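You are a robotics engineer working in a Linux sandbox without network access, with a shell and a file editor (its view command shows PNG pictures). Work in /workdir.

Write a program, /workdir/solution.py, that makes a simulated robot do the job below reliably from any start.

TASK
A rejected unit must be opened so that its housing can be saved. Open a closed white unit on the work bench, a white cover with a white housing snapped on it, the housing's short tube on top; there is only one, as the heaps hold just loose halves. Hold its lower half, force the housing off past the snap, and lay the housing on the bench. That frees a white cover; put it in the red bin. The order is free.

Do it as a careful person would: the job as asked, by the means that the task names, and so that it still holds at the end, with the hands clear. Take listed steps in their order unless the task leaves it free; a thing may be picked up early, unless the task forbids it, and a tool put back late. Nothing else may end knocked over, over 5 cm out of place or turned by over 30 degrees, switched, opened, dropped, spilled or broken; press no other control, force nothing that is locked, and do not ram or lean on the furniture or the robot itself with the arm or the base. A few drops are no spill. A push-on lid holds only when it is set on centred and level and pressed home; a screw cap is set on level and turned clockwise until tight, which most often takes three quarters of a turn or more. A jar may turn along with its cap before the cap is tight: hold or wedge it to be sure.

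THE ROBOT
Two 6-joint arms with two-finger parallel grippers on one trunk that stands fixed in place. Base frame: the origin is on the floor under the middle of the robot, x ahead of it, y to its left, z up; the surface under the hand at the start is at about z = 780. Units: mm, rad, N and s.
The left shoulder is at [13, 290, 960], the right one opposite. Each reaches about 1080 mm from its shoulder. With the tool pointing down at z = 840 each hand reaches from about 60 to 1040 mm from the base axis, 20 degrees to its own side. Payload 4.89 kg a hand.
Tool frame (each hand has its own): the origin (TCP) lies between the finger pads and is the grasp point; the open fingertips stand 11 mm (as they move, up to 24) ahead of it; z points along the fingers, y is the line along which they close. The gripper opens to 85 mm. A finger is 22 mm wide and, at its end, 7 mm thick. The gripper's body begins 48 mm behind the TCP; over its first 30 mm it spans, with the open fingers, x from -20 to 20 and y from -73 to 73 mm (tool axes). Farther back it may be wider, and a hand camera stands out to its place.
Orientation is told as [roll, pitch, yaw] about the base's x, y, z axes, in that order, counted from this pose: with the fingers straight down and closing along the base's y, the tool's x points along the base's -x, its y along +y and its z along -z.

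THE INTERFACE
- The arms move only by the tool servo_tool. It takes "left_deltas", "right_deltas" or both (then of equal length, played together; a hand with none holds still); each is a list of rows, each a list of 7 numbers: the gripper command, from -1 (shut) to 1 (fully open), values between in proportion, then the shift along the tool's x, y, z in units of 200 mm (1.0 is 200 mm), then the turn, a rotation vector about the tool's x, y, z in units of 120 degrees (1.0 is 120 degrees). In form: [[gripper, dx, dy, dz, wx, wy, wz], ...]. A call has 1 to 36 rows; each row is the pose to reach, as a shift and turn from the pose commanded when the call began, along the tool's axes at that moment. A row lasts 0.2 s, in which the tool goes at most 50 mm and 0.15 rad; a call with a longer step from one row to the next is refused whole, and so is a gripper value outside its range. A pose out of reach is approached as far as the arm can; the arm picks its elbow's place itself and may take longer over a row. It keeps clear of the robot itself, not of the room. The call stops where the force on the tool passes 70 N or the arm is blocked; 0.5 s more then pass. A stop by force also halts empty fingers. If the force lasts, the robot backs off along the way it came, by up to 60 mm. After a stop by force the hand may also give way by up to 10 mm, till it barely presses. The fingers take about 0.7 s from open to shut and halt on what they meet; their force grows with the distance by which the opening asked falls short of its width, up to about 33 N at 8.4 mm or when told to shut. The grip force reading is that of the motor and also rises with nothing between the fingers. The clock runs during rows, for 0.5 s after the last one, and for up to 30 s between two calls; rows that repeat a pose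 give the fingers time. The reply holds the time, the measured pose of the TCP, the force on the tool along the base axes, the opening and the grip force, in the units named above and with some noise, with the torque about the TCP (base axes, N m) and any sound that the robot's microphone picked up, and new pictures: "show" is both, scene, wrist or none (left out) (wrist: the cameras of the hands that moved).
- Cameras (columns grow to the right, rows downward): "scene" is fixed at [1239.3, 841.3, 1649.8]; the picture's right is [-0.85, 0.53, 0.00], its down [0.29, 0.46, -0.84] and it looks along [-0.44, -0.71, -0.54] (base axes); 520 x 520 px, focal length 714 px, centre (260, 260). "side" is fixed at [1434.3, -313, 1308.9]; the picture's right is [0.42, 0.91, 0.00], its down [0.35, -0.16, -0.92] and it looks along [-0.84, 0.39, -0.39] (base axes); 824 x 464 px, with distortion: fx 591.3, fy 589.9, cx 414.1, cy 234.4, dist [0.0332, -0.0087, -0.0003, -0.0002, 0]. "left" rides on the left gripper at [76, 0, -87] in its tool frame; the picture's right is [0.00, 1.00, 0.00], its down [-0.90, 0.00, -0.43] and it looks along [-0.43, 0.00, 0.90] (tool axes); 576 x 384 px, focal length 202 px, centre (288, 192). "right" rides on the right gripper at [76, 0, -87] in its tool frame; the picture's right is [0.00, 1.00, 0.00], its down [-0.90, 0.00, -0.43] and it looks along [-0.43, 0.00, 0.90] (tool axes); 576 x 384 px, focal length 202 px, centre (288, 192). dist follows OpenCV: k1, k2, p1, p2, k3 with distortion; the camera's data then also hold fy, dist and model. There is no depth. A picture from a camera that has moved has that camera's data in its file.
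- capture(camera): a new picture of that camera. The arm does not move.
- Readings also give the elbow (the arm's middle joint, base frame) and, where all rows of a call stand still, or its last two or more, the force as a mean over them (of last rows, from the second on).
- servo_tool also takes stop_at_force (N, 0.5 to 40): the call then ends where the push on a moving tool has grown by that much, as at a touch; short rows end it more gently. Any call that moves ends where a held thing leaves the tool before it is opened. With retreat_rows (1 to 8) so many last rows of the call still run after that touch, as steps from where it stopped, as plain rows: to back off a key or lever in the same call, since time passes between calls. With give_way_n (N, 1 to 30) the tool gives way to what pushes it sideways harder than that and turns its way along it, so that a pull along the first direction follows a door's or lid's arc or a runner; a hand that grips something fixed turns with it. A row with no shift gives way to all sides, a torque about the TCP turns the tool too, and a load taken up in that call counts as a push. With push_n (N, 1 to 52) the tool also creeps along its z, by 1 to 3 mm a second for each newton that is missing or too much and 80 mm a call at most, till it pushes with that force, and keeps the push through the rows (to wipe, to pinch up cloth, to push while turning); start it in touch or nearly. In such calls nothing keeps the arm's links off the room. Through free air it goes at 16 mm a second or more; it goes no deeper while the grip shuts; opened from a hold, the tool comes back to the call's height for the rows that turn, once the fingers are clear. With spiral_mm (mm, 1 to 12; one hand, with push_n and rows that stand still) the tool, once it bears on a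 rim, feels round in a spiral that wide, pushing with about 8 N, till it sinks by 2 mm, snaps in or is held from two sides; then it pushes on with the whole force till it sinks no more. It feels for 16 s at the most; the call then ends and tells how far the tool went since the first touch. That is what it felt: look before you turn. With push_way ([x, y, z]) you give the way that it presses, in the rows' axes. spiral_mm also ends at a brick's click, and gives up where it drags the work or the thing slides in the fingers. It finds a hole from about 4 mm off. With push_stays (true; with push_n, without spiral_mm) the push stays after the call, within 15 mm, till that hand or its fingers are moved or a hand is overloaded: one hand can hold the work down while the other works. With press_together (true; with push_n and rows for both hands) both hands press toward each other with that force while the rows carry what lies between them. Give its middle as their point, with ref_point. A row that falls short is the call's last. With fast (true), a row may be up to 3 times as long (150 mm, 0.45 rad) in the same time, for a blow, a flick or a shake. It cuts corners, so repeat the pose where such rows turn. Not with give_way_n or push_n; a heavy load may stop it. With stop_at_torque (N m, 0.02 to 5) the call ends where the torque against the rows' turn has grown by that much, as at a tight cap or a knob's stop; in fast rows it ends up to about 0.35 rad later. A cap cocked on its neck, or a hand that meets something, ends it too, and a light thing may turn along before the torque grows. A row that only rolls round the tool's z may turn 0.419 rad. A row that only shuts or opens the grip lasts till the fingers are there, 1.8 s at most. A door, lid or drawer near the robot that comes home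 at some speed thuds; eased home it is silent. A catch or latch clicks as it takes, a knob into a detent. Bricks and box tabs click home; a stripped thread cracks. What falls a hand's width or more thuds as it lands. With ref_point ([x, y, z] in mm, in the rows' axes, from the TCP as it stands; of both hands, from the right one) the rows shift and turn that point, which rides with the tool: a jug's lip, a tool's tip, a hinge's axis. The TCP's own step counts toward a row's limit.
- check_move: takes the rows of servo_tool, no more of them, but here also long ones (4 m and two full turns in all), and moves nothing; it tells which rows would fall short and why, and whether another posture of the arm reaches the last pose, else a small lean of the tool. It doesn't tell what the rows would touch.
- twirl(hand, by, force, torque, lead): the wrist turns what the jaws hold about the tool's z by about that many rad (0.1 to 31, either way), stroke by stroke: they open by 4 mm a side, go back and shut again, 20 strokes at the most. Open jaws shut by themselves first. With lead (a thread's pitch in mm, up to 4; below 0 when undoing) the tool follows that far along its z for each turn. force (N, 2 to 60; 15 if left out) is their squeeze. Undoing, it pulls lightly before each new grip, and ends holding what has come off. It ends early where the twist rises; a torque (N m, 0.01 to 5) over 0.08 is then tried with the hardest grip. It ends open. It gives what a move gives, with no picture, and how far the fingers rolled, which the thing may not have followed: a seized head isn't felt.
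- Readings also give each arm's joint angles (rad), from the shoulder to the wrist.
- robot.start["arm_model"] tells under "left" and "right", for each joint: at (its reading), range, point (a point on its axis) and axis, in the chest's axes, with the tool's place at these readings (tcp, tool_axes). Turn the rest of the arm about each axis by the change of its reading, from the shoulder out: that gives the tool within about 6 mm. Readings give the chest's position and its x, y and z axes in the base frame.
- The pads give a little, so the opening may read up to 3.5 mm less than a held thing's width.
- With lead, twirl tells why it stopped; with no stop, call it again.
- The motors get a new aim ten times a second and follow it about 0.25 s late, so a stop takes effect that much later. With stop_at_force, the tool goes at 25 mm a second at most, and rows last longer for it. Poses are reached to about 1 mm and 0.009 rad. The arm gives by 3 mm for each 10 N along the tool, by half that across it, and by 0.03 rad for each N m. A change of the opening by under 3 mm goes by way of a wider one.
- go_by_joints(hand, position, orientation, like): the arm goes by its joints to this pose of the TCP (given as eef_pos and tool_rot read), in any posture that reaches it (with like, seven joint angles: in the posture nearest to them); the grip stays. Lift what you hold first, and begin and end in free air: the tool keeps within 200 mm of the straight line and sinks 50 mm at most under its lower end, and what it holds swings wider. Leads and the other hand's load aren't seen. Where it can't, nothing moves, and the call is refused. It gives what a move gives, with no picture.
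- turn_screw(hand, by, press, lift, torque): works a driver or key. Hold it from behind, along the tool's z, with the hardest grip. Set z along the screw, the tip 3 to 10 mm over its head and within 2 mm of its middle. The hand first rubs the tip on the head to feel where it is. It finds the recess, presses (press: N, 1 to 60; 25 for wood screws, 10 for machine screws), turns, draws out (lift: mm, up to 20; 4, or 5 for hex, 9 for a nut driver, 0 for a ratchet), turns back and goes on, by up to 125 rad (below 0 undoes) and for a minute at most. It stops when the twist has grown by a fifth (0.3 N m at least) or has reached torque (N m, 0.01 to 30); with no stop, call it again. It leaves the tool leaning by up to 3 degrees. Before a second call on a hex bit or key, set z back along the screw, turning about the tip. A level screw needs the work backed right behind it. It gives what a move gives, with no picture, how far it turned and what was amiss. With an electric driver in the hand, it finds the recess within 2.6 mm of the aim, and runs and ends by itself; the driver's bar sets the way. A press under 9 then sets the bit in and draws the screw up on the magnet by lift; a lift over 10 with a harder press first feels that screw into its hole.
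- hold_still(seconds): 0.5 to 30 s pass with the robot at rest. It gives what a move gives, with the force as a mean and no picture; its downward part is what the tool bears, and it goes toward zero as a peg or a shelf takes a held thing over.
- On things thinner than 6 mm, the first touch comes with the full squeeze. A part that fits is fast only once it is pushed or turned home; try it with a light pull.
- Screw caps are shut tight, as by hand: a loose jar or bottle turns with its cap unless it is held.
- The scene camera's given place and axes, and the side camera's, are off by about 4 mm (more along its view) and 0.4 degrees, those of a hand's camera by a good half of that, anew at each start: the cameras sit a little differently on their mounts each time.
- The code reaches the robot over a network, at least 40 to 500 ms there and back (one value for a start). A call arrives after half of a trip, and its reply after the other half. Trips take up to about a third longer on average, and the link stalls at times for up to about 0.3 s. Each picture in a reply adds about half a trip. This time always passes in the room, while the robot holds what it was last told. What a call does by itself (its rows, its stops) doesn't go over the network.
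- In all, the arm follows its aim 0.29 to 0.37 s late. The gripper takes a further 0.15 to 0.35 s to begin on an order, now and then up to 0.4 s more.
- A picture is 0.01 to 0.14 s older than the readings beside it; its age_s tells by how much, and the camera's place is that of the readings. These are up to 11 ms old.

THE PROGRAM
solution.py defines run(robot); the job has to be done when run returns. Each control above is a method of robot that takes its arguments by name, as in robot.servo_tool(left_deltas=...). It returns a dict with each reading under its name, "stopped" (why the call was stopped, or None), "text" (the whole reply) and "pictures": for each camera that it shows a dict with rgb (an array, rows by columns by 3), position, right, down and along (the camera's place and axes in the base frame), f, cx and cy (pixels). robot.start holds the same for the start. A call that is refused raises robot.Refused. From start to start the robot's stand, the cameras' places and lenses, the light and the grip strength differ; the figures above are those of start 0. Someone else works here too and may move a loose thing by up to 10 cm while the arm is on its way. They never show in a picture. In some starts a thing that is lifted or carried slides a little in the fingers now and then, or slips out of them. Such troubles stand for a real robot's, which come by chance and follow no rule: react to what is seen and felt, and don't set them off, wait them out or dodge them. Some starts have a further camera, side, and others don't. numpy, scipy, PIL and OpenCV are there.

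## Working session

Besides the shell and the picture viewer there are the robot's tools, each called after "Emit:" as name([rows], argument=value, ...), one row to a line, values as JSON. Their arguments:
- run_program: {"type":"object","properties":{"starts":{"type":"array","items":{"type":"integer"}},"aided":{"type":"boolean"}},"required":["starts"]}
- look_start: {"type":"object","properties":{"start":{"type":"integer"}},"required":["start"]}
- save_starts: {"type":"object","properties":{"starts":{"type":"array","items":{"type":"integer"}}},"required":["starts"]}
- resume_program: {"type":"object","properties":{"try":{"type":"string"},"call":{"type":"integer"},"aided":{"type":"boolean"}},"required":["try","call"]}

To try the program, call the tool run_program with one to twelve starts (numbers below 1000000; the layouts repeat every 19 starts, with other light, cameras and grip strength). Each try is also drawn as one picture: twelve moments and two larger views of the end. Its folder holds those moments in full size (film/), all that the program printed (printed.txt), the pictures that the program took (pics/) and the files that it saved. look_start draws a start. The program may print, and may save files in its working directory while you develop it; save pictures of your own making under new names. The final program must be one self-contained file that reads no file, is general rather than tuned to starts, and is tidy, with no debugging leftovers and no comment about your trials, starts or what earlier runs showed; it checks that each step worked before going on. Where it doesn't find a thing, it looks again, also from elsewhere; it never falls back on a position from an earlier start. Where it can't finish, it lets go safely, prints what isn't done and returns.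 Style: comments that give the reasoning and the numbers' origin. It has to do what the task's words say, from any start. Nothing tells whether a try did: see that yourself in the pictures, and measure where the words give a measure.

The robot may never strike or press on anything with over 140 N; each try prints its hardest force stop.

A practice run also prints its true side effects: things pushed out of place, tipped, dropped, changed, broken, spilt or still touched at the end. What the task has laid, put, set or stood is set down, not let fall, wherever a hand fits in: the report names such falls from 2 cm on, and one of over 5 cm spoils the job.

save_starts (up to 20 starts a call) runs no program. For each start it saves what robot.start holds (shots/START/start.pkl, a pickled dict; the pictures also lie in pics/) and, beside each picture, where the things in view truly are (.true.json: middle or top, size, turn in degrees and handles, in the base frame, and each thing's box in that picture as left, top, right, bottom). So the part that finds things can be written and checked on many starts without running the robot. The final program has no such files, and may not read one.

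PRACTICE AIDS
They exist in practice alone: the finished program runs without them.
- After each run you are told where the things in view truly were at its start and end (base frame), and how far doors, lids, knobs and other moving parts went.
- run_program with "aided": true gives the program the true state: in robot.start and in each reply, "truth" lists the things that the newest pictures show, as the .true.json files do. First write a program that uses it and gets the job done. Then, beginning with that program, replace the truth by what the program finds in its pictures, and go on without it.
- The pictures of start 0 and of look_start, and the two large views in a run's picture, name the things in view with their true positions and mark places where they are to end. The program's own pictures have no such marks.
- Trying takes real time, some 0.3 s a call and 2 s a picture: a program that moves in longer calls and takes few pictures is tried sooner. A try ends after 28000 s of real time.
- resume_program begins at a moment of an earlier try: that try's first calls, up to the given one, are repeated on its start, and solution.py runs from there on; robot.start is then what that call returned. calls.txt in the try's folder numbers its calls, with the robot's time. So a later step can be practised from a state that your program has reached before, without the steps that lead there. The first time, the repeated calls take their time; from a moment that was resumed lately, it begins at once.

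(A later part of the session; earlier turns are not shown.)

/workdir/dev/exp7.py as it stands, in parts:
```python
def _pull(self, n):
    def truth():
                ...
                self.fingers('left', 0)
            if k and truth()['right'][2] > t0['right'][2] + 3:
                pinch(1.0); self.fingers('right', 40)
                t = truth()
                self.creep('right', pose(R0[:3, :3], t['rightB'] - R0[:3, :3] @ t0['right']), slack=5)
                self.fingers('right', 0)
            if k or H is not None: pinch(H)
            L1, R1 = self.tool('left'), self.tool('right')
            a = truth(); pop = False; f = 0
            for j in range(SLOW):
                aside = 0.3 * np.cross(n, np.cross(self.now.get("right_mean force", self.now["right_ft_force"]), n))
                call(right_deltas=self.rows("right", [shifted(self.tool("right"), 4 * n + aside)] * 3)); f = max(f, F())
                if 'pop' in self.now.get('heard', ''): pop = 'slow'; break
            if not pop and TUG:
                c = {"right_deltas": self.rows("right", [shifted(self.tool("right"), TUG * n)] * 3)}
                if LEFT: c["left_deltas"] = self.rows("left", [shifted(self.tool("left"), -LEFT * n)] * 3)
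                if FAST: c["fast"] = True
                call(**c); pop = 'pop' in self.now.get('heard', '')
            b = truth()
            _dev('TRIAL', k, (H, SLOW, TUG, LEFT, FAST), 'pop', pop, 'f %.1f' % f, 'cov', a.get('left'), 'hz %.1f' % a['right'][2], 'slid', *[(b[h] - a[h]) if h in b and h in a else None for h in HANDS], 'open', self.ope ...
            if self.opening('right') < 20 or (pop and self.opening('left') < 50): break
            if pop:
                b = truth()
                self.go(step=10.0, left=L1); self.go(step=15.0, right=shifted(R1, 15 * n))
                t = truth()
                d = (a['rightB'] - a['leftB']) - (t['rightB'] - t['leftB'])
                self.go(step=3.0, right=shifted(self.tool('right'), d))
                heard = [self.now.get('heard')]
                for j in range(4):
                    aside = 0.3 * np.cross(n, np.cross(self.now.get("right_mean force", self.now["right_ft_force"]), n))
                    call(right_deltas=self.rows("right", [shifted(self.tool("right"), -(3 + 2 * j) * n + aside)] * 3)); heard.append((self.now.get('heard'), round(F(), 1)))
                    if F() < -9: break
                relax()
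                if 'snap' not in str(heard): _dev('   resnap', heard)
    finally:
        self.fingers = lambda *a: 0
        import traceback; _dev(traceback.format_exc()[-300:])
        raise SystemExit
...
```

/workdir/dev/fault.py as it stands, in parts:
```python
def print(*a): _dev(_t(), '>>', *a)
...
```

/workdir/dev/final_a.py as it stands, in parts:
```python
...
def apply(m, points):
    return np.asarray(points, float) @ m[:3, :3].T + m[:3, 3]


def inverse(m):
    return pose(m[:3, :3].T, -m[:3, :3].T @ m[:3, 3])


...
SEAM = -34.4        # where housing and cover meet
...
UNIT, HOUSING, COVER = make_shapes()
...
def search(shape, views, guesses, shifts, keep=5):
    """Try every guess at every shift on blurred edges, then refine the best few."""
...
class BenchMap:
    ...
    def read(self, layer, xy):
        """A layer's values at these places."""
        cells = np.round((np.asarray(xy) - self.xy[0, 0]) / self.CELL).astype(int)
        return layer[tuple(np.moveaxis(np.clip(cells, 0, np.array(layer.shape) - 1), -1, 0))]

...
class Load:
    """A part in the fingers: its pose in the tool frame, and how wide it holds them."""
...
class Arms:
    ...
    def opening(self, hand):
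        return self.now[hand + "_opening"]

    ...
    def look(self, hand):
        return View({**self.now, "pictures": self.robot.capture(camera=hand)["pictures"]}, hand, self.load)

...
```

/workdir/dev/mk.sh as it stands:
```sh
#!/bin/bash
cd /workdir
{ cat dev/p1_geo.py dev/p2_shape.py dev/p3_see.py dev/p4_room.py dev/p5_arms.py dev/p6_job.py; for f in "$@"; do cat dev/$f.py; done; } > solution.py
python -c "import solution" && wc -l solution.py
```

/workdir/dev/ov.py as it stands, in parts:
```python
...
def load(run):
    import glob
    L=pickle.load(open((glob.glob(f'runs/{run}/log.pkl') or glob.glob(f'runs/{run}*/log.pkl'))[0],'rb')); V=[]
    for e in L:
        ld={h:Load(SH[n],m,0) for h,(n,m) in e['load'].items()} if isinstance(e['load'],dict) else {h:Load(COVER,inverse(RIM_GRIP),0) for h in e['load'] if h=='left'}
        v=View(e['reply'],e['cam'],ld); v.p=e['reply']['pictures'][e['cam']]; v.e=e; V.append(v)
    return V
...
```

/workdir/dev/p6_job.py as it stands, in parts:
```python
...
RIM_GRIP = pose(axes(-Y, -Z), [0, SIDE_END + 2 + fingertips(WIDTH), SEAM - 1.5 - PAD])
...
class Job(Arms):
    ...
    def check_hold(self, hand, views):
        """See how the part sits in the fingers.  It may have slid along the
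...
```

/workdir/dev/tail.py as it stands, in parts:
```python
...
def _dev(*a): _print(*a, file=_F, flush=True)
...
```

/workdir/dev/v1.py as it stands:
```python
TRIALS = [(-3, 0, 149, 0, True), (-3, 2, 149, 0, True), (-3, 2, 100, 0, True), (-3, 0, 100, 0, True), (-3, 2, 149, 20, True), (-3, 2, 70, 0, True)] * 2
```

```bash
cd /workdir && for d in runs/046_*; do echo == $d; grep -E 'miss|TRIAL|resnap|Error|Setback|      F' $d/dev.txt | sed 's/np.float64//g' | cut -c1-200 | head -40; done
```

```text
== runs/046_start110
 67.3 miss 0.6 tcp [ -0.2   9.3 -46. ]
TRIAL 0 (-3, 0, 149, 0, True) pop False f 0.0 cov [-3.3 -0.4 17.3] hz 17.9 slid None [-1.3 -0.1  6.1] open 33.0 25.6
TRIAL 1 (-3, 2, 149, 0, True) pop True f 11.1 cov [-3.6 -0.3 17.3] hz 18.4 slid [-0.3  0.1  0.1] [ 0.3 -0.7  0.6] open 63.9 25.4
TRIAL 2 (-3, 2, 100, 0, True) pop True f 12.0 cov [-3.1 -0.  17.2] hz 19.0 slid [-1.3 -0.2 -0.4] [ 0.3 -0.6  5.8] open 63.9 25.4
TRIAL 3 (-3, 0, 100, 0, True) pop False f 0.0 cov [-3.3 -0.5 17.9] hz 18.5 slid None [0.1 0.5 9.4] open 16.9 25.7
TRIAL 4 (-3, 2, 149, 20, True) pop True f 10.8 cov [-3.  -0.3 17.9] hz 18.1 slid [-0.  -0.5  1.1] [ 0.9  0.1 -0.3] open 64.0 25.7
TRIAL 5 (-3, 2, 70, 0, True) pop False f 10.4 cov [-3.1 -0.5 17.2] hz 18.0 slid [-62.1   0.2  -2.4] [-0.7 -0.2  5.1] open 13.6 25.7
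TRIAL 6 (-3, 0, 149, 0, True) pop False f 0.0 cov [-2.8 -0.2 17.2] hz 18.0 slid None [-0.7  1.1  6.4] open 27.7 25.8
TRIAL 7 (-3, 2, 149, 0, True) pop True f 12.2 cov [-3.2 -0.2 17.3] hz 18.1 slid [ 0.1  0.7 -0.9] [0.7 0.6 0.5] open 64.0 25.7
TRIAL 8 (-3, 2, 100, 0, True) pop False f 11.5 cov [-2.3 -0.2 17.4] hz 18.7 slid None [-0.1 -0.5  7.9] open 22.4 25.7
TRIAL 9 (-3, 0, 100, 0, True) pop True f 0.0 cov [-3.1 -0.1 17.2] hz 18.4 slid [-0.1 -0.   0.3] [ 0.4  0.4 -0.1] open 63.8 25.7
TRIAL 10 (-3, 2, 149, 20, True) pop False f 10.0 cov [-2.9  0.  17.4] hz 18.3 slid None [-0.  -0.4  8.6] open 0.0 25.7
TRIAL 11 (-3, 2, 70, 0, True) pop True f 12.4 cov [-2.5 -0.2 17.4] hz 18.4 slid [ 0.1  0.3 -0.1] [-0.2 -0.3  0.5] open 64.1 25.6
== runs/046_start113
 53.5 miss 5.5 tcp [  0.5  10.6 -46.9]
TRIAL 0 (-3, 0, 149, 0, True) pop True f 0.0 cov [-3.  -0.3 23.2] hz 18.9 slid [0.1 0.2 0.1] [ 0.9 -0.9 -0. ] open 63.9 25.8
TRIAL 1 (-3, 2, 149, 0, True) pop True f 11.9 cov [-2.9 -0.2 22.3] hz 19.5 slid [-0.6 -0.4 -0.1] [-0.5 -0.4 -0.3] open 63.9 25.8
TRIAL 2 (-3, 2, 100, 0, True) pop True f 10.4 cov [-3.3 -0.3 23.3] hz 19.6 slid [-0.  -0.2 -0.3] [-0.8 -0.8 -0.1] open 63.9 25.4
TRIAL 3 (-3, 0, 100, 0, True) pop True f 0.0 cov [-5.2  0.5 22.5] hz 19.3 slid [-0.  -0.1 -0.4] [-0.7  0.6  1.7] open 64.0 25.4
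TRIAL 4 (-3, 2, 149, 20, True) pop True f 9.4 cov [-3.1  0.6 23.2] hz 20.4 slid [-0.1 -0.1  0.1] [-0.2  0.4  0.3] open 64.0 24.9
TRIAL 5 (-3, 2, 70, 0, True) pop True f 11.1 cov [-2.6 -0.1 22.3] hz 20.4 slid [ 0.1 -0.1 -0.1] [ 0.6  0.2 -0.4] open 63.7 24.9
   resnap [None, (None, (-6.0)), (None, (-14.0))]
TRIAL 6 (-3, 0, 149, 0, True) pop False f 0.0 cov [-4.4 -0.9 21.2] hz 20.0 slid [-0.2  0.2  0.2] [0.6 0.1 0.7] open 63.9 24.9
TRIAL 7 (-3, 2, 149, 0, True) pop False f 0.4 cov [-2.1 -0.5 21.9] hz 20.4 slid [-0.   0.3 -0.1] [ 0.1 -0.   0.4] open 64.5 24.9
TRIAL 8 (-3, 2, 100, 0, True) pop False f 0.1 cov [-3.9 -0.8 23.7] hz 20.7 slid [ 0.3 -0.1 -0.3] [ 0.3  0.6 -0.3] open 64.2 24.9
TRIAL 9 (-3, 0, 100, 0, True) pop False f 0.0 cov [-3.8 -0.2 21.7] hz 20.6 slid [ 0.2 -0.3  1.1] [ 0.2  0.4 -0.4] open 64.5 24.9
TRIAL 10 (-3, 2, 149, 20, True) pop False f 0.2 cov [-2.8 -0.5 22.6] hz 20.4 slid [-2.3 -0.3 -0.3] [-0.4 -0.1 -0. ] open 64.4 24.9
    raise Setback(f"something is in the {hand} hand's way")
<run_path>.Setback: something is in the left hand's way
== runs/046_start46
 57.8 miss -1.6 tcp [ -0.6   8.8 -47.3]
TRIAL 0 (-3, 0, 149, 0, True) pop False f 0.0 cov [-3.2 -0.1 15.4] hz 17.7 slid None [0.1 1.3 4.8] open 9.4 25.9
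TRIAL 1 (-3, 2, 149, 0, True) pop True f 10.3 cov [-3.4 -0.2 15.3] hz 17.4 slid [-1.6  0.2 -0.6] [0.5 0.8 2.9] open 63.9 25.6
   resnap [None, (None, (-4.6)), (None, (-8.5)), (None, (-11.4))]
    raise Setback(f"something is in the {hand} hand's way")
<run_path>.Setback: something is in the left hand's way
```

```bash
cd /workdir && echo 'TRIALS = [(-3, 2, 149, 0, True), (-3, 2, 100, 0, True), (-3, 2, 40, 0, False)] * 7' > dev/v1.py; sed -i "s/if 'snap' not in str(heard): _dev('   resnap', heard)/if 'snap' not in str(heard): _dev('   resnap', heard); break/" dev/exp7.py; dev/mk.sh tail exp7 v1; rm -f dev.txt
cat > dev/trials.sh <<'EOF'
#!/bin/bash
for d in runs/$1_*; do echo == $d; python - $d <<'PY'
import sys,re,collections
res=collections.defaultdict(list)
for l in open(sys.argv[1]+'/dev.txt'):
    if l.startswith('TRIAL'):
        key=re.search(r'\((.*?)\)',l).group(1); pop=re.search(r'pop (\w+)',l).group(1)
        sl=l[l.index('slid')+5:l.index(' open')]; v=re.findall(r'None|\[.*?\]',sl)
        g=lambda s,i: 'x' if s=='None' else '%.0f'%abs(float(s[1:-1].split()[i]))
        op=float(l.split()[-2])
        res[key].append(('ok' if pop=='True' and op>60 else 'DROP' if pop=='True' else 'slow' if pop=='slow' else 'FAIL')+f'({g(v[0],0)},{g(v[1],2)})')
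for k,v in res.items(): print(k, *v)
PY
done
EOF
chmod +x dev/trials.sh
```

```text
1433 solution.py
```

Emit:
run_program(starts=[46,110,31], aided=true)

```text
start 46: the program ran to its end; ended at 110 s after 84 calls; force stops 0; side effects: belt cover is still touched; belt housing is still touched; picture: runs/047_start46/film.png
truly, at the start (base frame, mm): plastic cover middle [541.0, -157.0, 789.0], turned -89.0 degrees; reject bin middle [850.0, 115.0, 842.0], turned -90.0 degrees; spray bottle trigger middle [720.0, -353.0, 1005.0], turned to -0.0 degrees (shut 0.0, open 20.0); plastic housing middle [545.0, -147.0, 814.0], turned -89.0 degrees; spray bottle middle [720.0, -390.0, 915.0], turned -90.0 degrees; ink pad middle [729.0, -250.0, 784.0], turned -90.0 degrees
truly, at the end (base frame, mm): plastic cover middle [528.0, -9.0, 805.0], turned -86.0 degrees; reject bin middle [850.0, 115.0, 842.0], turned -90.0 degrees; plastic housing middle [528.0, -5.0, 832.0], turned -86.0 degrees; empty tape core middle [680.0, 0.0, 785.0], turned -90.0 degrees; lot card middle [735.0, -105.0, 781.0], turned -87.0 degrees; rubber stamp middle [800.0, -10.0, 819.0], turned -90.0 degrees; ink pad middle [729.0, -250.0, 784.0], turned -90.0 degrees; spray bottle trigger middle [720.0, -353.0, 1005.0], turned to -0.0 degrees (shut 0.0, open 20.0); ink pad lid middle [803.0, -250.0, 783.0], turned to -0.0 degrees (shut 180.0, open 0.0); spray bottle middle [720.0, -390.0, 915.0], turned -90.0 degrees; black pawl middle [829.0, 257.0, 782.0], turned -14.0 degrees; black pawl middle [840.0, 245.0, 788.0], turned -120.0 degrees; black pawl middle [851.0, 235.0, 786.0], turned -125.0 degrees; black pawl middle [863.0, 231.0, 785.0], turned -113.0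 degrees; black pawl middle [844.0, 259.0, 786.0], turned -135.0 degrees; black pawl middle [853.0, 248.0, 782.0], turned 84.0 degrees
truly, parts that move: spray bottle trigger turns from 0 (shut) to 20 (open) degrees: -0 at the start, -0 to -0 on the way, -0 at the end; ink pad lid turns from 180 (shut) to 0 (open) degrees: -0 at the start, -0 to -0 on the way, -0 at the end

start 110: the program ran to its end; ended at 402 s after 270 calls; force stops 0; side effects: belt cover is still touched; belt housing is still touched; picture: runs/047_start110/film.png
truly, at the start (base frame, mm): plastic cover middle [541.0, -157.0, 789.0], turned -89.0 degrees; reject bin middle [850.0, 115.0, 842.0], turned -90.0 degrees; spray bottle trigger middle [720.0, -353.0, 1005.0], turned to -0.0 degrees (shut 0.0, open 20.0); plastic housing middle [545.0, -147.0, 814.0], turned -89.0 degrees; spray bottle middle [720.0, -390.0, 915.0], turned -90.0 degrees; plastic cover middle [755.0, 367.0, 805.0], turned -71.0 degrees; plastic cover middle [800.0, 366.0, 809.0], turned -25.0 degrees; plastic cover middle [831.0, 435.0, 854.0], turned 115.0 degrees; plastic cover middle [774.0, 431.0, 802.0], turned -127.0 degrees; ink pad middle [729.0, -250.0, 784.0], turned -90.0 degrees
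truly, at the end (base frame, mm): plastic cover middle [529.0, 16.0, 835.0], turned -88.0 degrees; reject bin middle [850.0, 115.0, 842.0], turned -90.0 degrees; plastic housing middle [529.0, 0.0, 859.0], turned -87.0 degrees; empty tape core middle [680.0, 0.0, 785.0], turned -90.0 degrees; lot card middle [735.0, -105.0, 781.0], turned -87.0 degrees; rubber stamp middle [800.0, -10.0, 819.0], turned -90.0 degrees; ink pad middle [729.0, -250.0, 784.0], turned -90.0 degrees; ink pad lid middle [803.0, -250.0, 783.0], turned to -0.0 degrees (shut 180.0, open 0.0); plastic cover middle [755.0, 367.0, 805.0], turned -71.0 degrees; spray bottle trigger middle [720.0, -353.0, 1005.0], turned to -0.0 degrees (shut 0.0, open 20.0); spray bottle middle [720.0, -390.0, 915.0], turned -90.0 degrees; plastic cover middle [800.0, 366.0, 809.0], turned -25.0 degrees; open plastic bag middle [897.0, 255.0, 794.0]
truly, parts that move: spray bottle trigger turns from 0 (shut) to 20 (open) degrees: -0 at the start, -0 to -0 on the way, -0 at the end; ink pad lid turns from 180 (shut) to 0 (open) degrees: -0 at the start, -0 to -0 on the way, -0 at the end

start 31: the program ran to its end; ended at 143 s after 126 calls; force stops 0; side effects: none; picture: runs/047_start31/film.png
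truly, at the start (base frame, mm): plastic cover middle [591.0, -157.0, 789.0], turned -89.0 degrees; reject bin middle [900.0, 115.0, 842.0], turned -90.0 degrees; spray bottle trigger middle [770.0, -354.0, 1005.0], turned to -0.0 degrees (shut 0.0, open 20.0); plastic housing middle [595.0, -147.0, 814.0], turned -89.0 degrees
truly, at the end (base frame, mm): plastic cover middle [578.0, -295.0, 828.0], turned 89.0 degrees; reject bin middle [900.0, 115.0, 842.0], turned -90.0 degrees; empty tape core middle [730.0, 0.0, 785.0], turned -90.0 degrees; plastic housing middle [572.0, -294.0, 801.0], turned 86.0 degrees; lot card middle [785.0, -105.0, 781.0], turned -87.0 degrees; rubber stamp middle [850.0, -10.0, 819.0], turned -90.0 degrees; ink pad middle [779.0, -250.0, 784.0], turned -90.0 degrees; spray bottle trigger middle [770.0, -354.0, 1005.0], turned to -0.0 degrees (shut 0.0, open 20.0); ink pad lid middle [853.0, -250.0, 783.0], turned to -0.0 degrees (shut 180.0, open 0.0); spray bottle middle [770.0, -390.0, 915.0], turned -90.0 degrees; plastic cover middle [805.0, 367.0, 805.0], turned -71.0 degrees; plastic cover middle [850.0, 366.0, 809.0], turned -25.0 degrees; open plastic bag middle [947.0, 255.0, 794.0]
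truly, parts that move: spray bottle trigger turns from 0 (shut) to 20 (open) degrees: -0 at the start, -0 to -0 on the way, -0 at the end; ink pad lid turns from 180 (shut) to 0 (open) degrees: -0 at the start, -0 to -0 on the way, -0 at the end
```

```bash
cd /workdir && dev/trials.sh 047
```

```text
== runs/047_start110
-3, 2, 149, 0, True ok(3,2) ok(2,5) ok(0,1)
-3, 2, 100, 0, True FAIL(x,8) ok(4,5) ok(1,3)
-3, 2, 40, 0, False ok(3,6) FAIL(34,8)
== runs/047_start31
-3, 2, 149, 0, True ok(0,0) FAIL(x,x)
-3, 2, 100, 0, True FAIL(x,8)
-3, 2, 40, 0, False ok(2,2)
== runs/047_start46
-3, 2, 149, 0, True ok(3,4)
-3, 2, 100, 0, True FAIL(2,x)
```

```bash
cd /workdir && for d in runs/047_start31 runs/047_start46 runs/047_start110; do echo == $d; grep -E 'TRIAL|resnap' $d/dev.txt | sed 's/np.float64//g' | cut -c1-200 | head -40; done
```

```text
== runs/047_start31
TRIAL 0 (-3, 2, 149, 0, True) pop True f 10.6 cov [-4.7 -0.1 17.3] hz 19.6 slid [ 0.   0.6 -1.1] [ 0.3 -0.1  0.4] open 64.1 25.6
TRIAL 1 (-3, 2, 100, 0, True) pop False f 12.1 cov [-2.2  0.1 16.9] hz 19.3 slid None [0.5 0.3 7.5] open 10.3 25.6
TRIAL 2 (-3, 2, 40, 0, False) pop True f 11.0 cov [-2.9  0.2 15.8] hz 20.0 slid [-1.5 -0.2  0.2] [ 0.3 -0.3  2. ] open 64.0 25.5
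TRIAL 3 (-3, 2, 149, 0, True) pop False f 10.5 cov [-2.6 -0.  16.6] hz 21.3 slid None None open 13.4 25.1
== runs/047_start46
TRIAL 0 (-3, 2, 149, 0, True) pop True f 11.0 cov [-2.8 -0.5 15.6] hz 17.4 slid [-2.9  0.5 -0.5] [-0.1  0.4  3.5] open 64.1 25.8
TRIAL 1 (-3, 2, 100, 0, True) pop False f 0.2 cov [-3.8 -0.2 18.8] hz 36.2 slid [ 1.5 -0.1 -0.4] None open 65.8 0.2
== runs/047_start110
TRIAL 0 (-3, 2, 149, 0, True) pop True f 11.5 cov [-2.9  0.2 17.6] hz 17.8 slid [-2.7 -0.1 -0.4] [ 0.1 -0.2  2.3] open 64.2 25.6
TRIAL 1 (-3, 2, 100, 0, True) pop False f 11.2 cov [-2.5  0.1 17.2] hz 19.9 slid None [-1.3 -0.1  7.6] open 9.5 25.6
TRIAL 2 (-3, 2, 40, 0, False) pop True f 11.1 cov [-2.5  0.  19.3] hz 18.5 slid [-2.9 -0.3 -0.5] [ 0.1 -0.3  6.2] open 63.9 25.8
TRIAL 3 (-3, 2, 149, 0, True) pop True f 10.5 cov [-4.1  0.1 19.1] hz 18.4 slid [-1.5 -0.2 -0.2] [-0.2 -0.2  5.2] open 63.9 25.5
TRIAL 4 (-3, 2, 100, 0, True) pop True f 11.5 cov [-3.1  0.1 16.8] hz 17.8 slid [-3.7 -0.2 -0. ] [-0.6 -0.2  5.4] open 63.9 25.6
TRIAL 5 (-3, 2, 40, 0, False) pop False f 11.3 cov [-3.9  0.2 18.2] hz 17.9 slid [-34.2   2.4  -0.8] [-0.4  0.5  7.5] open 44.4 25.6
TRIAL 6 (-3, 2, 149, 0, True) pop True f 11.9 cov [-2.7 -0.2 18.8] hz 17.9 slid [ 0.4  0.2 -0.4] [-0.1 -0.4  1.3] open 63.9 25.9
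TRIAL 7 (-3, 2, 100, 0, True) pop True f 9.2 cov [-2.9  0.7 18.2] hz 18.9 slid [-1.4 -0.7 -0.1] [-0.1  0.5  3. ] open 63.9 25.9
   resnap [None, (None, (-6.1)), (None, (-12.5))]
```

```bash
cd /workdir && for d in runs/037_start110 runs/037_start46; do echo == $d; grep -vE ' pull F |search|hover' $d/dev.txt | cut -c1-170 | head -24; done; sed -n 1,60p dev/exp4.py
```

```text
== runs/037_start110
 31.3 fingers right 25.5
 44.4 check_hold right True off [-0.3  0.2 -0.7] rot [ 0.3  1.4 -0.3]
 67.5 fingers left 64.3
 67.5 miss 0.6 tcp [ -0.2   9.1 -46.6]
 69.5 open F [-0.1 -0.1  0. ] rel [ 0.1 -2.6 13.1] 64.3 80.1 21.2 None
 74.2 crept F [-0.4 -0.3  0.3] rel [ 0.7  1.1 -0. ] 64.3 80.1 20.7 None
 77.0 fingers right 63.9
 77.0 shut F [ 0.3 -0.1 -0.2] rel [ 0.4  0.6 -0.3] 64.3 63.9 20.6 None
 94.9 lost {'cover': array([528.1,  11.6, 835.7])} stopped in row 3 (left hand): the held thing left the tool; the commanded pose is now the measured one
 97.1 >> Setback: the cover slipped out of the left hand
137.6 fingers right 25.7
150.6 check_hold right True off [-0.8 -0.1  0.3] rot [-0.1  1.  -0.1]
174.1 fingers left 63.9
174.1 miss 1.1 tcp [ -0.2   9.2 -47.6]
176.2 open F [-0.   0.1 -0.1] rel [ 0.2 -3.1 14.8] 63.9 80.0 20.3 None
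179.5 crept F [1.5 0.1 0.4] rel [ 0.2 -0.4  0. ] 63.9 80.0 20.4 None
182.0 fingers right 63.9
182.0 shut F [-0.  -0.1 -0.2] rel [ 0.2 -0.4  0. ] 63.9 63.9 21.0 None
196.8 lost {'cover': array([548.9,  10.8, 829.9])} stopped in row 3 (left hand): the held thing left the tool; the commanded pose is now the measured one
199.2 >> Setback: the cover slipped out of the left hand
262.0 fingers right 25.6
275.1 check_hold right True off [-1.3 -0.1  0.8] rot [ 0.3  1.7 -0.7]
296.6 fingers left 64.0
296.6 miss 0.8 tcp [  0.3   9.6 -46.3]
== runs/037_start46
 27.9 fingers right 25.6
 39.3 check_hold right True off [ 0.6 -1.6 -1.5] rot [ 1.   1.6 -0.5]
 56.8 fingers left 64.0
 56.8 miss -0.5 tcp [ -0.3   9.1 -46.5]
 58.7 open F [-0.8  0.4  0. ] rel [-2.1 -1.2 13.7] 64.0 80.3 20.3 None
 61.4 crept F [ 0.1 -0.6 -0. ] rel [-0.3  0.7 -1. ] 64.0 80.3 21.0 None
 63.8 fingers right 64.1
 63.8 shut F [-0.5  0.  -0.2] rel [ 0.1  0.8 -0.8] 64.0 64.1 20.8 None
 77.1 lost {'cover': array([526.8,  11.4, 831.6])} stopped in row 3 (left hand): the held thing left the tool; the commanded pose is now the measured one
 79.2 >> Setback: the cover slipped out of the left hand
116.7 fingers right 25.6
128.2 check_hold right True off [-2.5 -1.3  0.2] rot [0.7 2.4 0.5]
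142.8 fingers left 63.9
142.8 miss 0.3 tcp [ -0.4   9.  -47.9]
144.7 open F [-0.5 -0.   0.1] rel [-1.7 -5.3 15.2] 63.9 80.5 21.0 None
147.4 crept F [ 0.1 -0.3 -0.2] rel [-0.5  0.2  0.3] 63.9 80.5 20.7 None
149.8 fingers right 64.2
149.8 shut F [ 0.2 -0.6 -0.8] rel [-0.1  0.   0.5] 63.9 64.2 20.8 None
time 160.4


BODY_GRIP = pose(axes(-Z, -Y), [0, SIDE_END + 2 + PAD, SEAM + 3.5 + fingertips(WIDTH)])
def _pull(self, n):
    at = self.held("left")
    R = at[:3, :3].T
    def log(tag):
        s = self.now
        rel = inverse(self.tool("left") @ inverse(RIM_GRIP)) @ self.tool("right") @ inverse(BODY_GRIP)
        _dev(_t(), tag, 'F', -R @ s.get('right_mean force', s['right_ft_force']), 'rel', rel[:3, 3], s['left_opening'], s['right_opening'], s['left_grip_force'], s.get('heard'))
    self.fingers("right", 80); log('open')
    self.creep("right", at @ BODY_GRIP); log('crept')
    self.fingers("right", 0); log('shut')
    for k in range(16):
        if self.heard_pop: break
        self.play({"right": [shifted(self.tool("right"), (4 if k < 2 else 1) * n)] * 3}); log('pull')
    self.fingers = lambda *a: 0
    self.lost[UNIT] = 0
    raise SystemExit
Job.pull = _pull
```

```bash
cd /workdir && grep -l "snap didn't" runs/0[123]*/printed.txt | tr '\n' ' '; echo; for d in runs/033_* runs/035_*; do echo $d $(grep ' step' $d/dev.txt | python -c "
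import sys,re,numpy as np
out=[]
for l in sys.stdin:
    R=np.array(re.search(r'R \[(.*?)\]',l).group(1).split(),float); g=re.search(r'grip ([\d.]+)',l).group(1)
    out.append('%.0f%s'%((R[1]-R[2])/2**.5,'*' if 'pop' in l else ''))
print(g if out else '', ' '.join(out[:22]))"); done; python - <<'EOF'
import glob,re
import collections
out={}
for d in sorted(glob.glob('/workdir/runs/03[12]_*')):
    try: t=open(d+'/calls.txt').read()
    except Exception as e: continue
print(t[:600])
EOF
```

```text
runs/031_start31/printed.txt runs/033_start110/printed.txt runs/033_start113/printed.txt runs/033_start31/printed.txt 
runs/033_start106 23.4 4 11 16 -0*
runs/033_start107 22.6 5 11 2*
runs/033_start108 21.0 4 10 2*
runs/033_start109 38.1 5 10 16 0*
runs/033_start110 20.6 6 10 15 14 3 5 10 15 14 -1 5 11 14 14 -1 4 11 13 2 5 10 14
runs/033_start111 38.9 6 11 3* 0
runs/033_start112 25.7 6 11 1*
runs/033_start113 20.8 5 10 14 14 -0 6 11 16 14 -3 5 11 17 14 -2 5 10 17 14 -3 4 10
runs/033_start114 30.5 6 10 15 0*
runs/033_start31 22.5 5 10 15 16 3 4 10 15 1*
runs/033_start46 21.0 6 11 14 2*
runs/033_start50 35.6 5 11 15 0*
runs/035_start109
runs/035_start50
1 1.1 s servo_tool
2 1.2 s capture
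3 1.3 s capture
4 9.5 s servo_tool
5 9.6 s check_move
6 13.4 s servo_tool
7 13.5 s capture
8 15.7 s check_move
9 16.8 s servo_tool
10 19.4 s servo_tool
11 20.5 s servo_tool
12 22.3 s servo_tool
13 23.7 s servo_tool
14 25.4 s servo_tool
15 27.9 s servo_tool
16 31.7 s servo_tool
17 33.2 s servo_tool
18 33.3 s capture
19 33.4 s capture
20 36.7 s servo_tool
21 37.5 s servo_tool
22 39.4 s servo_tool
23 41.3 s servo_tool
24 43.3 s servo_tool
25 43.4 s check_move
26 44.9 s servo_tool
27 45.0 s check_move
28 46.5 s servo_tool
29 50.9 s servo_tool
30 51.0 s capture
31
```

```bash
cd /workdir && python - <<'EOF'
import glob,re,numpy as np
rows=[]
for d in sorted(glob.glob('runs/0[234]*_*')):
    try: L=open(d+'/dev.txt').read().split('\n')
    except: continue
    off=None; fresh=False
    for l in L:
        if 'fingers right' in l: fresh=True
        m=re.search(r'check_hold right (\w+) off \[(.*?)\]',l)
        if m: off=float(m.group(2).split()[2])
        m=re.search(r'miss (-?[\d.]+)',l)
        if m and off is not None and fresh:
            rows.append((off,float(m.group(1)),d[5:])); fresh=False
a=np.array([r[:2] for r in rows]); print(len(a))
print('off', np.percentile(a[:,0],[0,5,25,50,75,90,95,100]).round(1))
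t=a[:,0]-a[:,1]
print('felt', np.percentile(t,[0,5,25,50,75,90,95,100]).round(1))
print([(round(x,1),r[2]) for x,r in zip(t,rows) if x>3.5])
EOF
```

```text
133
off [-2.6 -1.4  0.6  1.9  3.9  5.6  5.8 12.9]
felt [-2.3 -1.2 -0.6 -0.1  0.5  0.9  1.1 12.9]
[(np.float64(10.6), '021_start12'), (np.float64(12.9), '025_start1')]
```

```bash
cd /workdir && grep -n "def lower_onto" dev/p6_job.py && sed -n '/def lower_onto/,/^    # ---.*opening/p' dev/p6_job.py; cat dev/fault.py | head -50
```

```text
267:    def lower_onto(self, hand, level):
    def lower_onto(self, hand, level):
        """Lower the held part by feel, and press it down lightly so that it
        stands when it is let go.  Tells whether that is within 15 mm of the
        level: the part may have slid unseen, or a finger may land first."""
        def with_part_at(height):
            return {hand: shifted(self.tool(hand), (height - self.lowest(hand)) * Z)}

        if self.lowest(hand) > level + 35 and self.go(step=10.0, touch=5.0, **with_part_at(level + 25)):
            return False
        if not self.go(step=3.0, touch=3.0, **with_part_at(level - 15)):
            return False
        self.play({hand: [self.tool(hand)] * 5}, push=3.0)
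        return self.lowest(hand) < level + 15

    def set_down(self, hand, y=None):
        """Set the held part on a clear place of the bench, near the given y or
        else just below, and draw the hand away.  Returns the part's pose."""
        shape = self.load[hand].shape
        near = apply(self.held(hand), shape.middle)[:2]
        near[1] = near[1] if y is None else y
        for place in self.lost.values():
            self.map.mark(place[:2], 90, free=False)
        for _ in range(3):
            xy = self.map.clear_spot(near, enough=90)
            if hand == "right":     # held by the tube, it can be laid just as it will rest
                self.check_hold(hand, [self.look(hand)])
                rest = shape.resting(shape.rests[0], heading(self.held(hand)), xy)
                goal = shifted(rest, 30 * Z) @ inverse(self.load[hand].in_hand)
            else:
                goal = shifted(self.tool(hand), np.r_[xy - apply(self.held(hand), shape.middle)[:2], 0])
            self.go(step=25.0, **{hand: goal})
            if self.lower_onto(hand, BENCH):
                at = self.held(hand)
                self.fingers(hand, min(self.opening(hand) + 22, 85))
                self.lost[shape] = apply(at, shape.middle)
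                self.draw_back(hand, 70)
                return at
            self.go(step=15.0, **{hand: shifted(self.tool(hand), 30 * Z)})
        raise Setback(f"the {shape.name} doesn't come to rest on the bench")

    # ------------------------------------------------------------ opening the unit

def print(*a): _dev(_t(), '>>', *a)
import os as _os
_CASES = CASES
def _next():
    for k in range(100):
        try: _os.close(_os.open(f'/tmp/fault_{TAG}_{k}', _os.O_CREAT | _os.O_EXCL)); return k
        except FileExistsError: pass
_run2 = run
def run(robot):
    case = _CASES[_next() % len(_CASES)]; _dev('CASE', case, _os.getcwd())
    kind, arg = case; once = [True]
    def first():
        r = once[0]; once[0] = False; return r
    if kind == 'pinch':
        i0 = Job.__init__
        def i1(self, robot): i0(self, robot); self.pinch_shift = np.array(arg, float)
        Job.__init__ = i1
    if kind == 'letgo':
        p0 = Job.pull
        def p1(self, n):
            if first():
                self.now = self.robot.servo_tool(**{arg + '_deltas': [[2 * (self.opening(arg) + 8) / 85 - 1] + [0] * 6] * 3})
                if arg == 'right':
                    self.now = self.robot.servo_tool(right_deltas=[[-0.2, 0, 0, -k * 0.05, 0, 0, 0] for k in (1, 2, 3, 3)])
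                else:
                    self.now = self.robot.servo_tool(left_deltas=[[0.8, 0, 0, -k * 0.08, 0, 0, 0] for k in (1, 2, 3, 3)])
            return p0(self, n)
        Job.pull = p1
    if kind == 'find':
        f0 = Job.find
        Job.find = lambda self, s, h: shifted(f0(self, s, h), np.array(arg) * first())
    if kind == 'hover':
        h0 = Job.hover
        Job.hover = lambda self, s, h, at: shifted(h0(self, s, h, at), np.array(arg) * first())
    if kind == 'bin':
        b0 = Job.see_bin
        def b1(self):
            b0(self)
            if first(): self.bin = shifted(self.bin, arg)
        Job.see_bin = b1
    if kind == 'lean':
        u0 = Job.put_in_bin
        def u1(self):
            if not first(): return u0(self)
            d, face, slope, y = arg
            self.see_bin(); self.rise('left', BENCH + 130)
            R = turn(Y, 90 - slope) @ axes(face * X, face * Y)
            R = R if R[2, 1] > 0 else R @ turn(Z, 180)
            p = COVER.points @ R.T; low = p[p[:, 2].argmin()]
```

```bash
cd /workdir && python - <<'EOF'
import glob,re,collections
by=collections.defaultdict(list)
for d in sorted(glob.glob('runs/0*_*')):
    r=int(d[5:8]); s=int(d.split('start')[1])
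    if r<12 or r in (21,) or 34<=r<=39 or r>40: continue
    try: t=open(d+'/printed.txt').read()
    except: continue
    if 'Done' not in t and 'Not done' not in t: continue
    by[r].append(f"{s}:{t.count('cover slipped')}{'u'*t.count('unit slipped')}{'h'*t.count('housing slipped')}")
for r,v in by.items(): print(r,' '.join(v))
EOF
cat dev/p4_room.py | sed -n 1,200p | grep -n "def \|^[A-Z_]* =" 
```

```text
12 2:4
13 10:1 11:2 12:1 2:0 6:0 9:0
14 10:0
15 6:0
17 19:0 20:0 21:0 22:0 23:0 24:0 25:0 26:0 27:1 28:0 29:1 30:0
24 8:0
28 10:3 26:1 30:1 5:1
31 31:1uu 32:0 33:0 34:3 35:0 36:2 37:0 38:0 39:0 40:0 41:0 42:0u
32 43:0 44:0 45:0 46:1 47:1 48:0 49:1 50:0 51:0 52:0 53:1 54:1
33 106:0 107:0 108:0 109:0 110:0 111:0 112:2 113:2 114:2 31:0 46:1 50:0
40 108:0 109:0 110:0 113:0 31:2 46:1uu 5:0 50:0
3:def largest(mask, weight=None):
12:def hull_of(points, size):
21:def hull(mask):
30:    def __init__(self, views):
61:    def read(self, layer, xy):
66:    def white_spots(self):
77:    def whiteness(self, xy):
81:    def mark(self, xy, radius, free):
86:    def room(self):
90:    def clear_spot(self, near, enough, span=0):
101:    def way_out(self, xy, length):
111:BIN_TOP = np.array([114.0, 73.0, 123.0])    # half length, half width and height of the rim
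112:BIN_FOOT = np.array([110.0, 68.0, 0.0])
113:BIN_INSIDE = np.array([107.0, 66.0, 5.0])   # likewise of the floor
114:BIN_LIP = 69.0      # the front wall is this low
115:BIN_BAR = 88.0      # x at which a stacking bar crosses it
118:def find_bin(views, known=None):
138:    def placed(p):
141:    def misfit(p):
159:def room_in_bin(points):
168:def room_by_bin(points):
175:def fit_leaning(view, bin_at):
186:def white_in_bin(view, bin_at):
```

```bash
cd /workdir && python - <<'EOF'
s = open('dev/exp7.py').read()
s = s.replace("            a = truth(); pop = False; f = 0\n", """            def vis():
                self.load['left'] = Load(COVER, inverse(RIM_GRIP), 64); ok = self.check_hold('left', [self.look('left')])
                m = self.load.pop('left').in_hand
                return ok, apply(m, [0, -3, SEAM])
            a = truth(); pop = False; f = 0; v0 = vis()
""")
s = s.replace("            if self.opening('right') < 20 or", "            if pop and self.opening('left') > 50: v1 = vis(); _dev('VIS', v0, v1, 'slide %.1f true %.1f' % (v1[1][0] - v0[1][0], b['left'][0] - a['left'][0]))\n            if self.opening('right') < 20 or")
open('dev/exp8.py', 'w').write(s)
EOF
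echo 'TRIALS = [(None, 2, 40, 0, False), (-3, 2, 40, 0, False), (-3, 3, 40, 0, False), (-3, 2, 25, 0, False)] * 2' > dev/v1.py; dev/mk.sh tail exp8 v1; rm -f dev.txt
```

```text
1438 solution.py
```

Emit:
run_program(starts=[46,110,31,113], aided=true)

```text
start 46: the program ran to its end; ended at 90 s after 67 calls; force stops 0; side effects: belt housing is still touched; picture: runs/048_start46/film.png
truly, at the start (base frame, mm): plastic cover middle [541.0, -157.0, 789.0], turned -89.0 degrees; reject bin middle [850.0, 115.0, 842.0], turned -90.0 degrees; spray bottle trigger middle [720.0, -353.0, 1005.0], turned to -0.0 degrees (shut 0.0, open 20.0); plastic housing middle [545.0, -147.0, 814.0], turned -89.0 degrees; spray bottle middle [720.0, -390.0, 915.0], turned -90.0 degrees; ink pad middle [729.0, -250.0, 784.0], turned -90.0 degrees
truly, at the end (base frame, mm): plastic cover middle [542.0, 5.0, 814.0], turned -77.0 degrees; reject bin middle [850.0, 115.0, 842.0], turned -90.0 degrees; plastic housing middle [529.0, -30.0, 886.0], turned -83.0 degrees; empty tape core middle [680.0, 0.0, 785.0], turned -90.0 degrees; lot card middle [735.0, -105.0, 781.0], turned -87.0 degrees; rubber stamp middle [800.0, -10.0, 819.0], turned -90.0 degrees; ink pad middle [729.0, -250.0, 784.0], turned -90.0 degrees; ink pad lid middle [803.0, -250.0, 783.0], turned to -0.0 degrees (shut 180.0, open 0.0); spray bottle trigger middle [720.0, -353.0, 1005.0], turned to -0.0 degrees (shut 0.0, open 20.0); black pawl middle [829.0, 257.0, 782.0], turned -14.0 degrees; black pawl middle [840.0, 245.0, 788.0], turned -120.0 degrees; black pawl middle [851.0, 235.0, 786.0], turned -125.0 degrees; black pawl middle [844.0, 259.0, 786.0], turned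 -135.0 degrees; black pawl middle [835.0, 271.0, 784.0], turned -79.0 degrees; black pawl middle [863.0, 231.0, 785.0], turned -113.0 degrees; black pawl middle [853.0, 248.0, 782.0], turned 84.0 degrees
truly, parts that move: spray bottle trigger turns from 0 (shut) to 20 (open) degrees: -0 at the start, -0 to -0 on the way, -0 at the end; ink pad lid turns from 180 (shut) to 0 (open) degrees: -0 at the start, -0 to -0 on the way, -0 at the end

start 110: the program ran to its end; ended at 85 s after 46 calls; force stops 0; side effects: belt cover is still touched; belt housing is still touched; picture: runs/048_start110/film.png
truly, at the start (base frame, mm): plastic cover middle [541.0, -157.0, 789.0], turned -89.0 degrees; reject bin middle [850.0, 115.0, 842.0], turned -90.0 degrees; spray bottle trigger middle [720.0, -353.0, 1005.0], turned to -0.0 degrees (shut 0.0, open 20.0); plastic housing middle [545.0, -147.0, 814.0], turned -89.0 degrees; spray bottle middle [720.0, -390.0, 915.0], turned -90.0 degrees; plastic cover middle [755.0, 367.0, 805.0], turned -71.0 degrees; plastic cover middle [800.0, 366.0, 809.0], turned -25.0 degrees; plastic cover middle [831.0, 435.0, 854.0], turned 115.0 degrees; plastic cover middle [774.0, 431.0, 802.0], turned -127.0 degrees; ink pad middle [729.0, -250.0, 784.0], turned -90.0 degrees
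truly, at the end (base frame, mm): plastic cover middle [522.0, 6.0, 823.0], turned -92.0 degrees; reject bin middle [850.0, 115.0, 842.0], turned -90.0 degrees; plastic housing middle [524.0, -9.0, 848.0], turned -92.0 degrees; empty tape core middle [680.0, 0.0, 785.0], turned -90.0 degrees; lot card middle [735.0, -105.0, 781.0], turned -87.0 degrees; rubber stamp middle [800.0, -10.0, 819.0], turned -90.0 degrees; ink pad middle [729.0, -250.0, 784.0], turned -90.0 degrees; ink pad lid middle [803.0, -250.0, 783.0], turned to -0.0 degrees (shut 180.0, open 0.0); spray bottle trigger middle [720.0, -353.0, 1005.0], turned to -0.0 degrees (shut 0.0, open 20.0); plastic cover middle [755.0, 367.0, 805.0], turned -71.0 degrees; spray bottle middle [720.0, -390.0, 915.0], turned -90.0 degrees; open plastic bag middle [897.0, 255.0, 794.0]; plastic cover middle [800.0, 366.0, 809.0], turned -25.0 degrees
truly, parts that move: spray bottle trigger turns from 0 (shut) to 20 (open) degrees: -0 at the start, -0 to -0 on the way, -0 at the end; ink pad lid turns from 180 (shut) to 0 (open) degrees: -0 at the start, -0 to -0 on the way, -0 at the end

start 31: the program ran to its end; ended at 103 s after 86 calls; force stops 0; side effects: belt cover is still touched; belt housing is still touched; picture: runs/048_start31/film.png
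truly, at the start (base frame, mm): plastic cover middle [591.0, -157.0, 789.0], turned -89.0 degrees; reject bin middle [900.0, 115.0, 842.0], turned -90.0 degrees; spray bottle trigger middle [770.0, -354.0, 1005.0], turned to -0.0 degrees (shut 0.0, open 20.0); plastic housing middle [595.0, -147.0, 814.0], turned -89.0 degrees
truly, at the end (base frame, mm): plastic cover middle [571.0, 8.0, 826.0], turned -99.0 degrees; reject bin middle [900.0, 115.0, 842.0], turned -90.0 degrees; plastic housing middle [572.0, -8.0, 849.0], turned -89.0 degrees; empty tape core middle [730.0, 0.0, 785.0], turned -90.0 degrees; lot card middle [785.0, -105.0, 781.0], turned -87.0 degrees; rubber stamp middle [850.0, -10.0, 819.0], turned -90.0 degrees; ink pad middle [779.0, -250.0, 784.0], turned -90.0 degrees; ink pad lid middle [853.0, -250.0, 783.0], turned to -0.0 degrees (shut 180.0, open 0.0); spray bottle trigger middle [770.0, -354.0, 1005.0], turned to -0.0 degrees (shut 0.0, open 20.0); plastic cover middle [805.0, 367.0, 805.0], turned -71.0 degrees; spray bottle middle [770.0, -390.0, 915.0], turned -90.0 degrees; open plastic bag middle [947.0, 255.0, 794.0]; plastic cover middle [850.0, 366.0, 809.0], turned -25.0 degrees
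truly, parts that move: spray bottle trigger turns from 0 (shut) to 20 (open) degrees: -0 at the start, -0 to -0 on the way, -0 at the end; ink pad lid turns from 180 (shut) to 0 (open) degrees: -0 at the start, -0 to -0 on the way, -0 at the end

start 113: the program ran to its end; ended at 99 s after 76 calls; force stops 0; side effects: belt cover is still touched; belt housing is still touched; picture: runs/048_start113/film.png
truly, at the start (base frame, mm): plastic cover middle [541.0, -157.0, 789.0], turned -89.0 degrees; reject bin middle [850.0, 115.0, 842.0], turned -90.0 degrees; spray bottle trigger middle [720.0, -353.0, 1005.0], turned to -0.0 degrees (shut 0.0, open 20.0); plastic housing middle [545.0, -147.0, 814.0], turned -89.0 degrees; spray bottle middle [720.0, -390.0, 915.0], turned -90.0 degrees; plastic cover middle [755.0, 367.0, 805.0], turned -71.0 degrees; ink pad middle [729.0, -250.0, 784.0], turned -90.0 degrees; plastic cover middle [800.0, 366.0, 809.0], turned -25.0 degrees; plastic cover middle [831.0, 435.0, 854.0], turned 115.0 degrees; plastic cover middle [774.0, 431.0, 802.0], turned -127.0 degrees; black pawl middle [829.0, 257.0, 782.0], turned -14.0 degrees; lot card middle [735.0, -105.0, 781.0], turned -87.0 degrees; black pawl middle [836.0, 283.0, 786.0], turned -158.0 degrees; black pawl middle [835.0, 271.0, 784.0], turned -79.0 degrees; black pawl middle [844.0, 259.0, 786.0], turned -135.0 degrees; empty tape core middle [680.0, 0.0, 785.0], turned -90.0 degrees
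truly, at the end (base frame, mm): plastic cover middle [528.0, 17.0, 825.0], turned -89.0 degrees; reject bin middle [850.0, 115.0, 842.0], turned -90.0 degrees; plastic housing middle [527.0, 3.0, 850.0], turned -77.0 degrees; empty tape core middle [680.0, 0.0, 785.0], turned -90.0 degrees; lot card middle [735.0, -105.0, 781.0], turned -87.0 degrees; rubber stamp middle [800.0, -10.0, 819.0], turned -90.0 degrees; ink pad middle [729.0, -250.0, 784.0], turned -90.0 degrees; ink pad lid middle [803.0, -250.0, 783.0], turned to -0.0 degrees (shut 180.0, open 0.0); black pawl middle [829.0, 257.0, 782.0], turned -14.0 degrees; black pawl middle [844.0, 259.0, 786.0], turned -135.0 degrees; black pawl middle [835.0, 271.0, 784.0], turned -79.0 degrees; black pawl middle [836.0, 283.0, 786.0], turned -158.0 degrees; black pawl middle [848.0, 275.0, 782.0], turned -97.0 degrees; plastic cover middle [755.0, 367.0, 805.0], turned -71.0 degrees; black pawl middle [864.0, 257.0, 786.0], turned -82.0 degrees; black pawl middle [851.0, 280.0, 786.0], turned 66.0 degrees
truly, parts that move: spray bottle trigger turns from 0 (shut) to 20 (open) degrees: -0 at the start, -0 to -0 on the way, -0 at the end; ink pad lid turns from 180 (shut) to 0 (open) degrees: -0 at the start, -0 to -0 on the way, -0 at the end
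```

```bash
cd /workdir && dev/trials.sh 048; for d in runs/048_*; do echo == $d; grep -E 'VIS' $d/dev.txt | sed 's/np.True_/T/g; s/np.False_/F/g; s/array//g'; done
```

```text
== runs/048_start110
None, 2, 40, 0, False DROP(2,5)
== runs/048_start113
None, 2, 40, 0, False ok(0,1)
-3, 2, 40, 0, False ok(0,1)
== runs/048_start31
None, 2, 40, 0, False ok(3,4)
-3, 2, 40, 0, False DROP(3,7)
== runs/048_start46
None, 2, 40, 0, False FAIL(37,4)
-3, 2, 40, 0, False DROP(6,5)
== runs/048_start110
VIS (F, ([-12.5,   0. ,  12. ])) (F, ([-12.5,   0. ,  12. ])) slide 0.0 true -2.4
== runs/048_start113
VIS (T, ([-10.4,  -0.2,  17.6])) (T, ([-10.2,   0.1,  17.5])) slide 0.2 true 0.1
VIS (F, ([-12.5,   0. ,  12. ])) (T, ([-9.3, -0.1, 16.5])) slide 3.2 true -0.4
== runs/048_start31
VIS (F, ([-12.5,   0. ,  12. ])) (T, ([-18.2,   0.1,  14.3])) slide -5.7 true -2.7
VIS (F, ([-12.5,   0. ,  12. ])) (F, ([-12.5,   0. ,  12. ])) slide 0.0 true -2.9
== runs/048_start46
```

```bash
cd /workdir && for d in runs/048_*; do echo == $d; grep -E 'TRIAL|resnap|miss|Error|Setback' $d/dev.txt | sed 's/np.float64//g' | cut -c1-200 | head -40; done
```

```text
== runs/048_start110
 62.4 miss 0.9 tcp [  0.    9.2 -46.8]
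TRIAL 0 (None, 2, 40, 0, False) pop True f 10.2 cov [-3.3  0.3 16.4] hz 17.5 slid [-2.4 -6.   8.3] [0.7 0.2 5.3] open 54.8 25.5
   resnap [None, (None, (-8.0)), (None, (-12.0))]
== runs/048_start113
 54.9 miss 4.5 tcp [  0.1   9.8 -47.6]
TRIAL 0 (None, 2, 40, 0, False) pop True f 11.4 cov [-3.5  0.2 21.9] hz 18.5 slid [ 0.1 -0.4 -0.9] [-0.9  0.5  0.8] open 64.1 25.3
TRIAL 1 (-3, 2, 40, 0, False) pop True f 11.1 cov [-2.5  0.3 21.3] hz 18.8 slid [-0.4 -0.8 -0.7] [-1.5 -1.   1. ] open 63.9 25.2
   resnap [None, (None, (-3.3)), (None, (-8.0)), (None, (-13.2))]
== runs/048_start31
 49.5 miss 0.6 tcp [  0.    9.  -46.9]
TRIAL 0 (None, 2, 40, 0, False) pop True f 10.0 cov [-3.5  0.3 16.2] hz 19.2 slid [-2.7 -0.2  0.4] [ 0.2 -0.3  4. ] open 63.8 25.5
TRIAL 1 (-3, 2, 40, 0, False) pop True f 10.7 cov [-2.9  0.6 15.7] hz 18.6 slid [-2.9 -6.1  5.8] [ 0.6 -0.4  6.6] open 53.9 25.7
   resnap [None, (None, (-6.9)), (None, (-11.4))]
== runs/048_start46
 56.8 miss 0.5 tcp [ -0.5   9.  -46.5]
TRIAL 0 (None, 2, 40, 0, False) pop False f 10.3 cov [-2.8 -0.3 16.7] hz 18.4 slid [-37.2   0.7  -1.1] [0.3 0.5 4.4] open 27.2 25.9
TRIAL 1 (-3, 2, 40, 0, False) pop True f 11.5 cov [-2.6 -0.1 16.5] hz 18.5 slid [ 6.  12.  21.7] [1.1 0.7 4.6] open 41.7 25.7
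```

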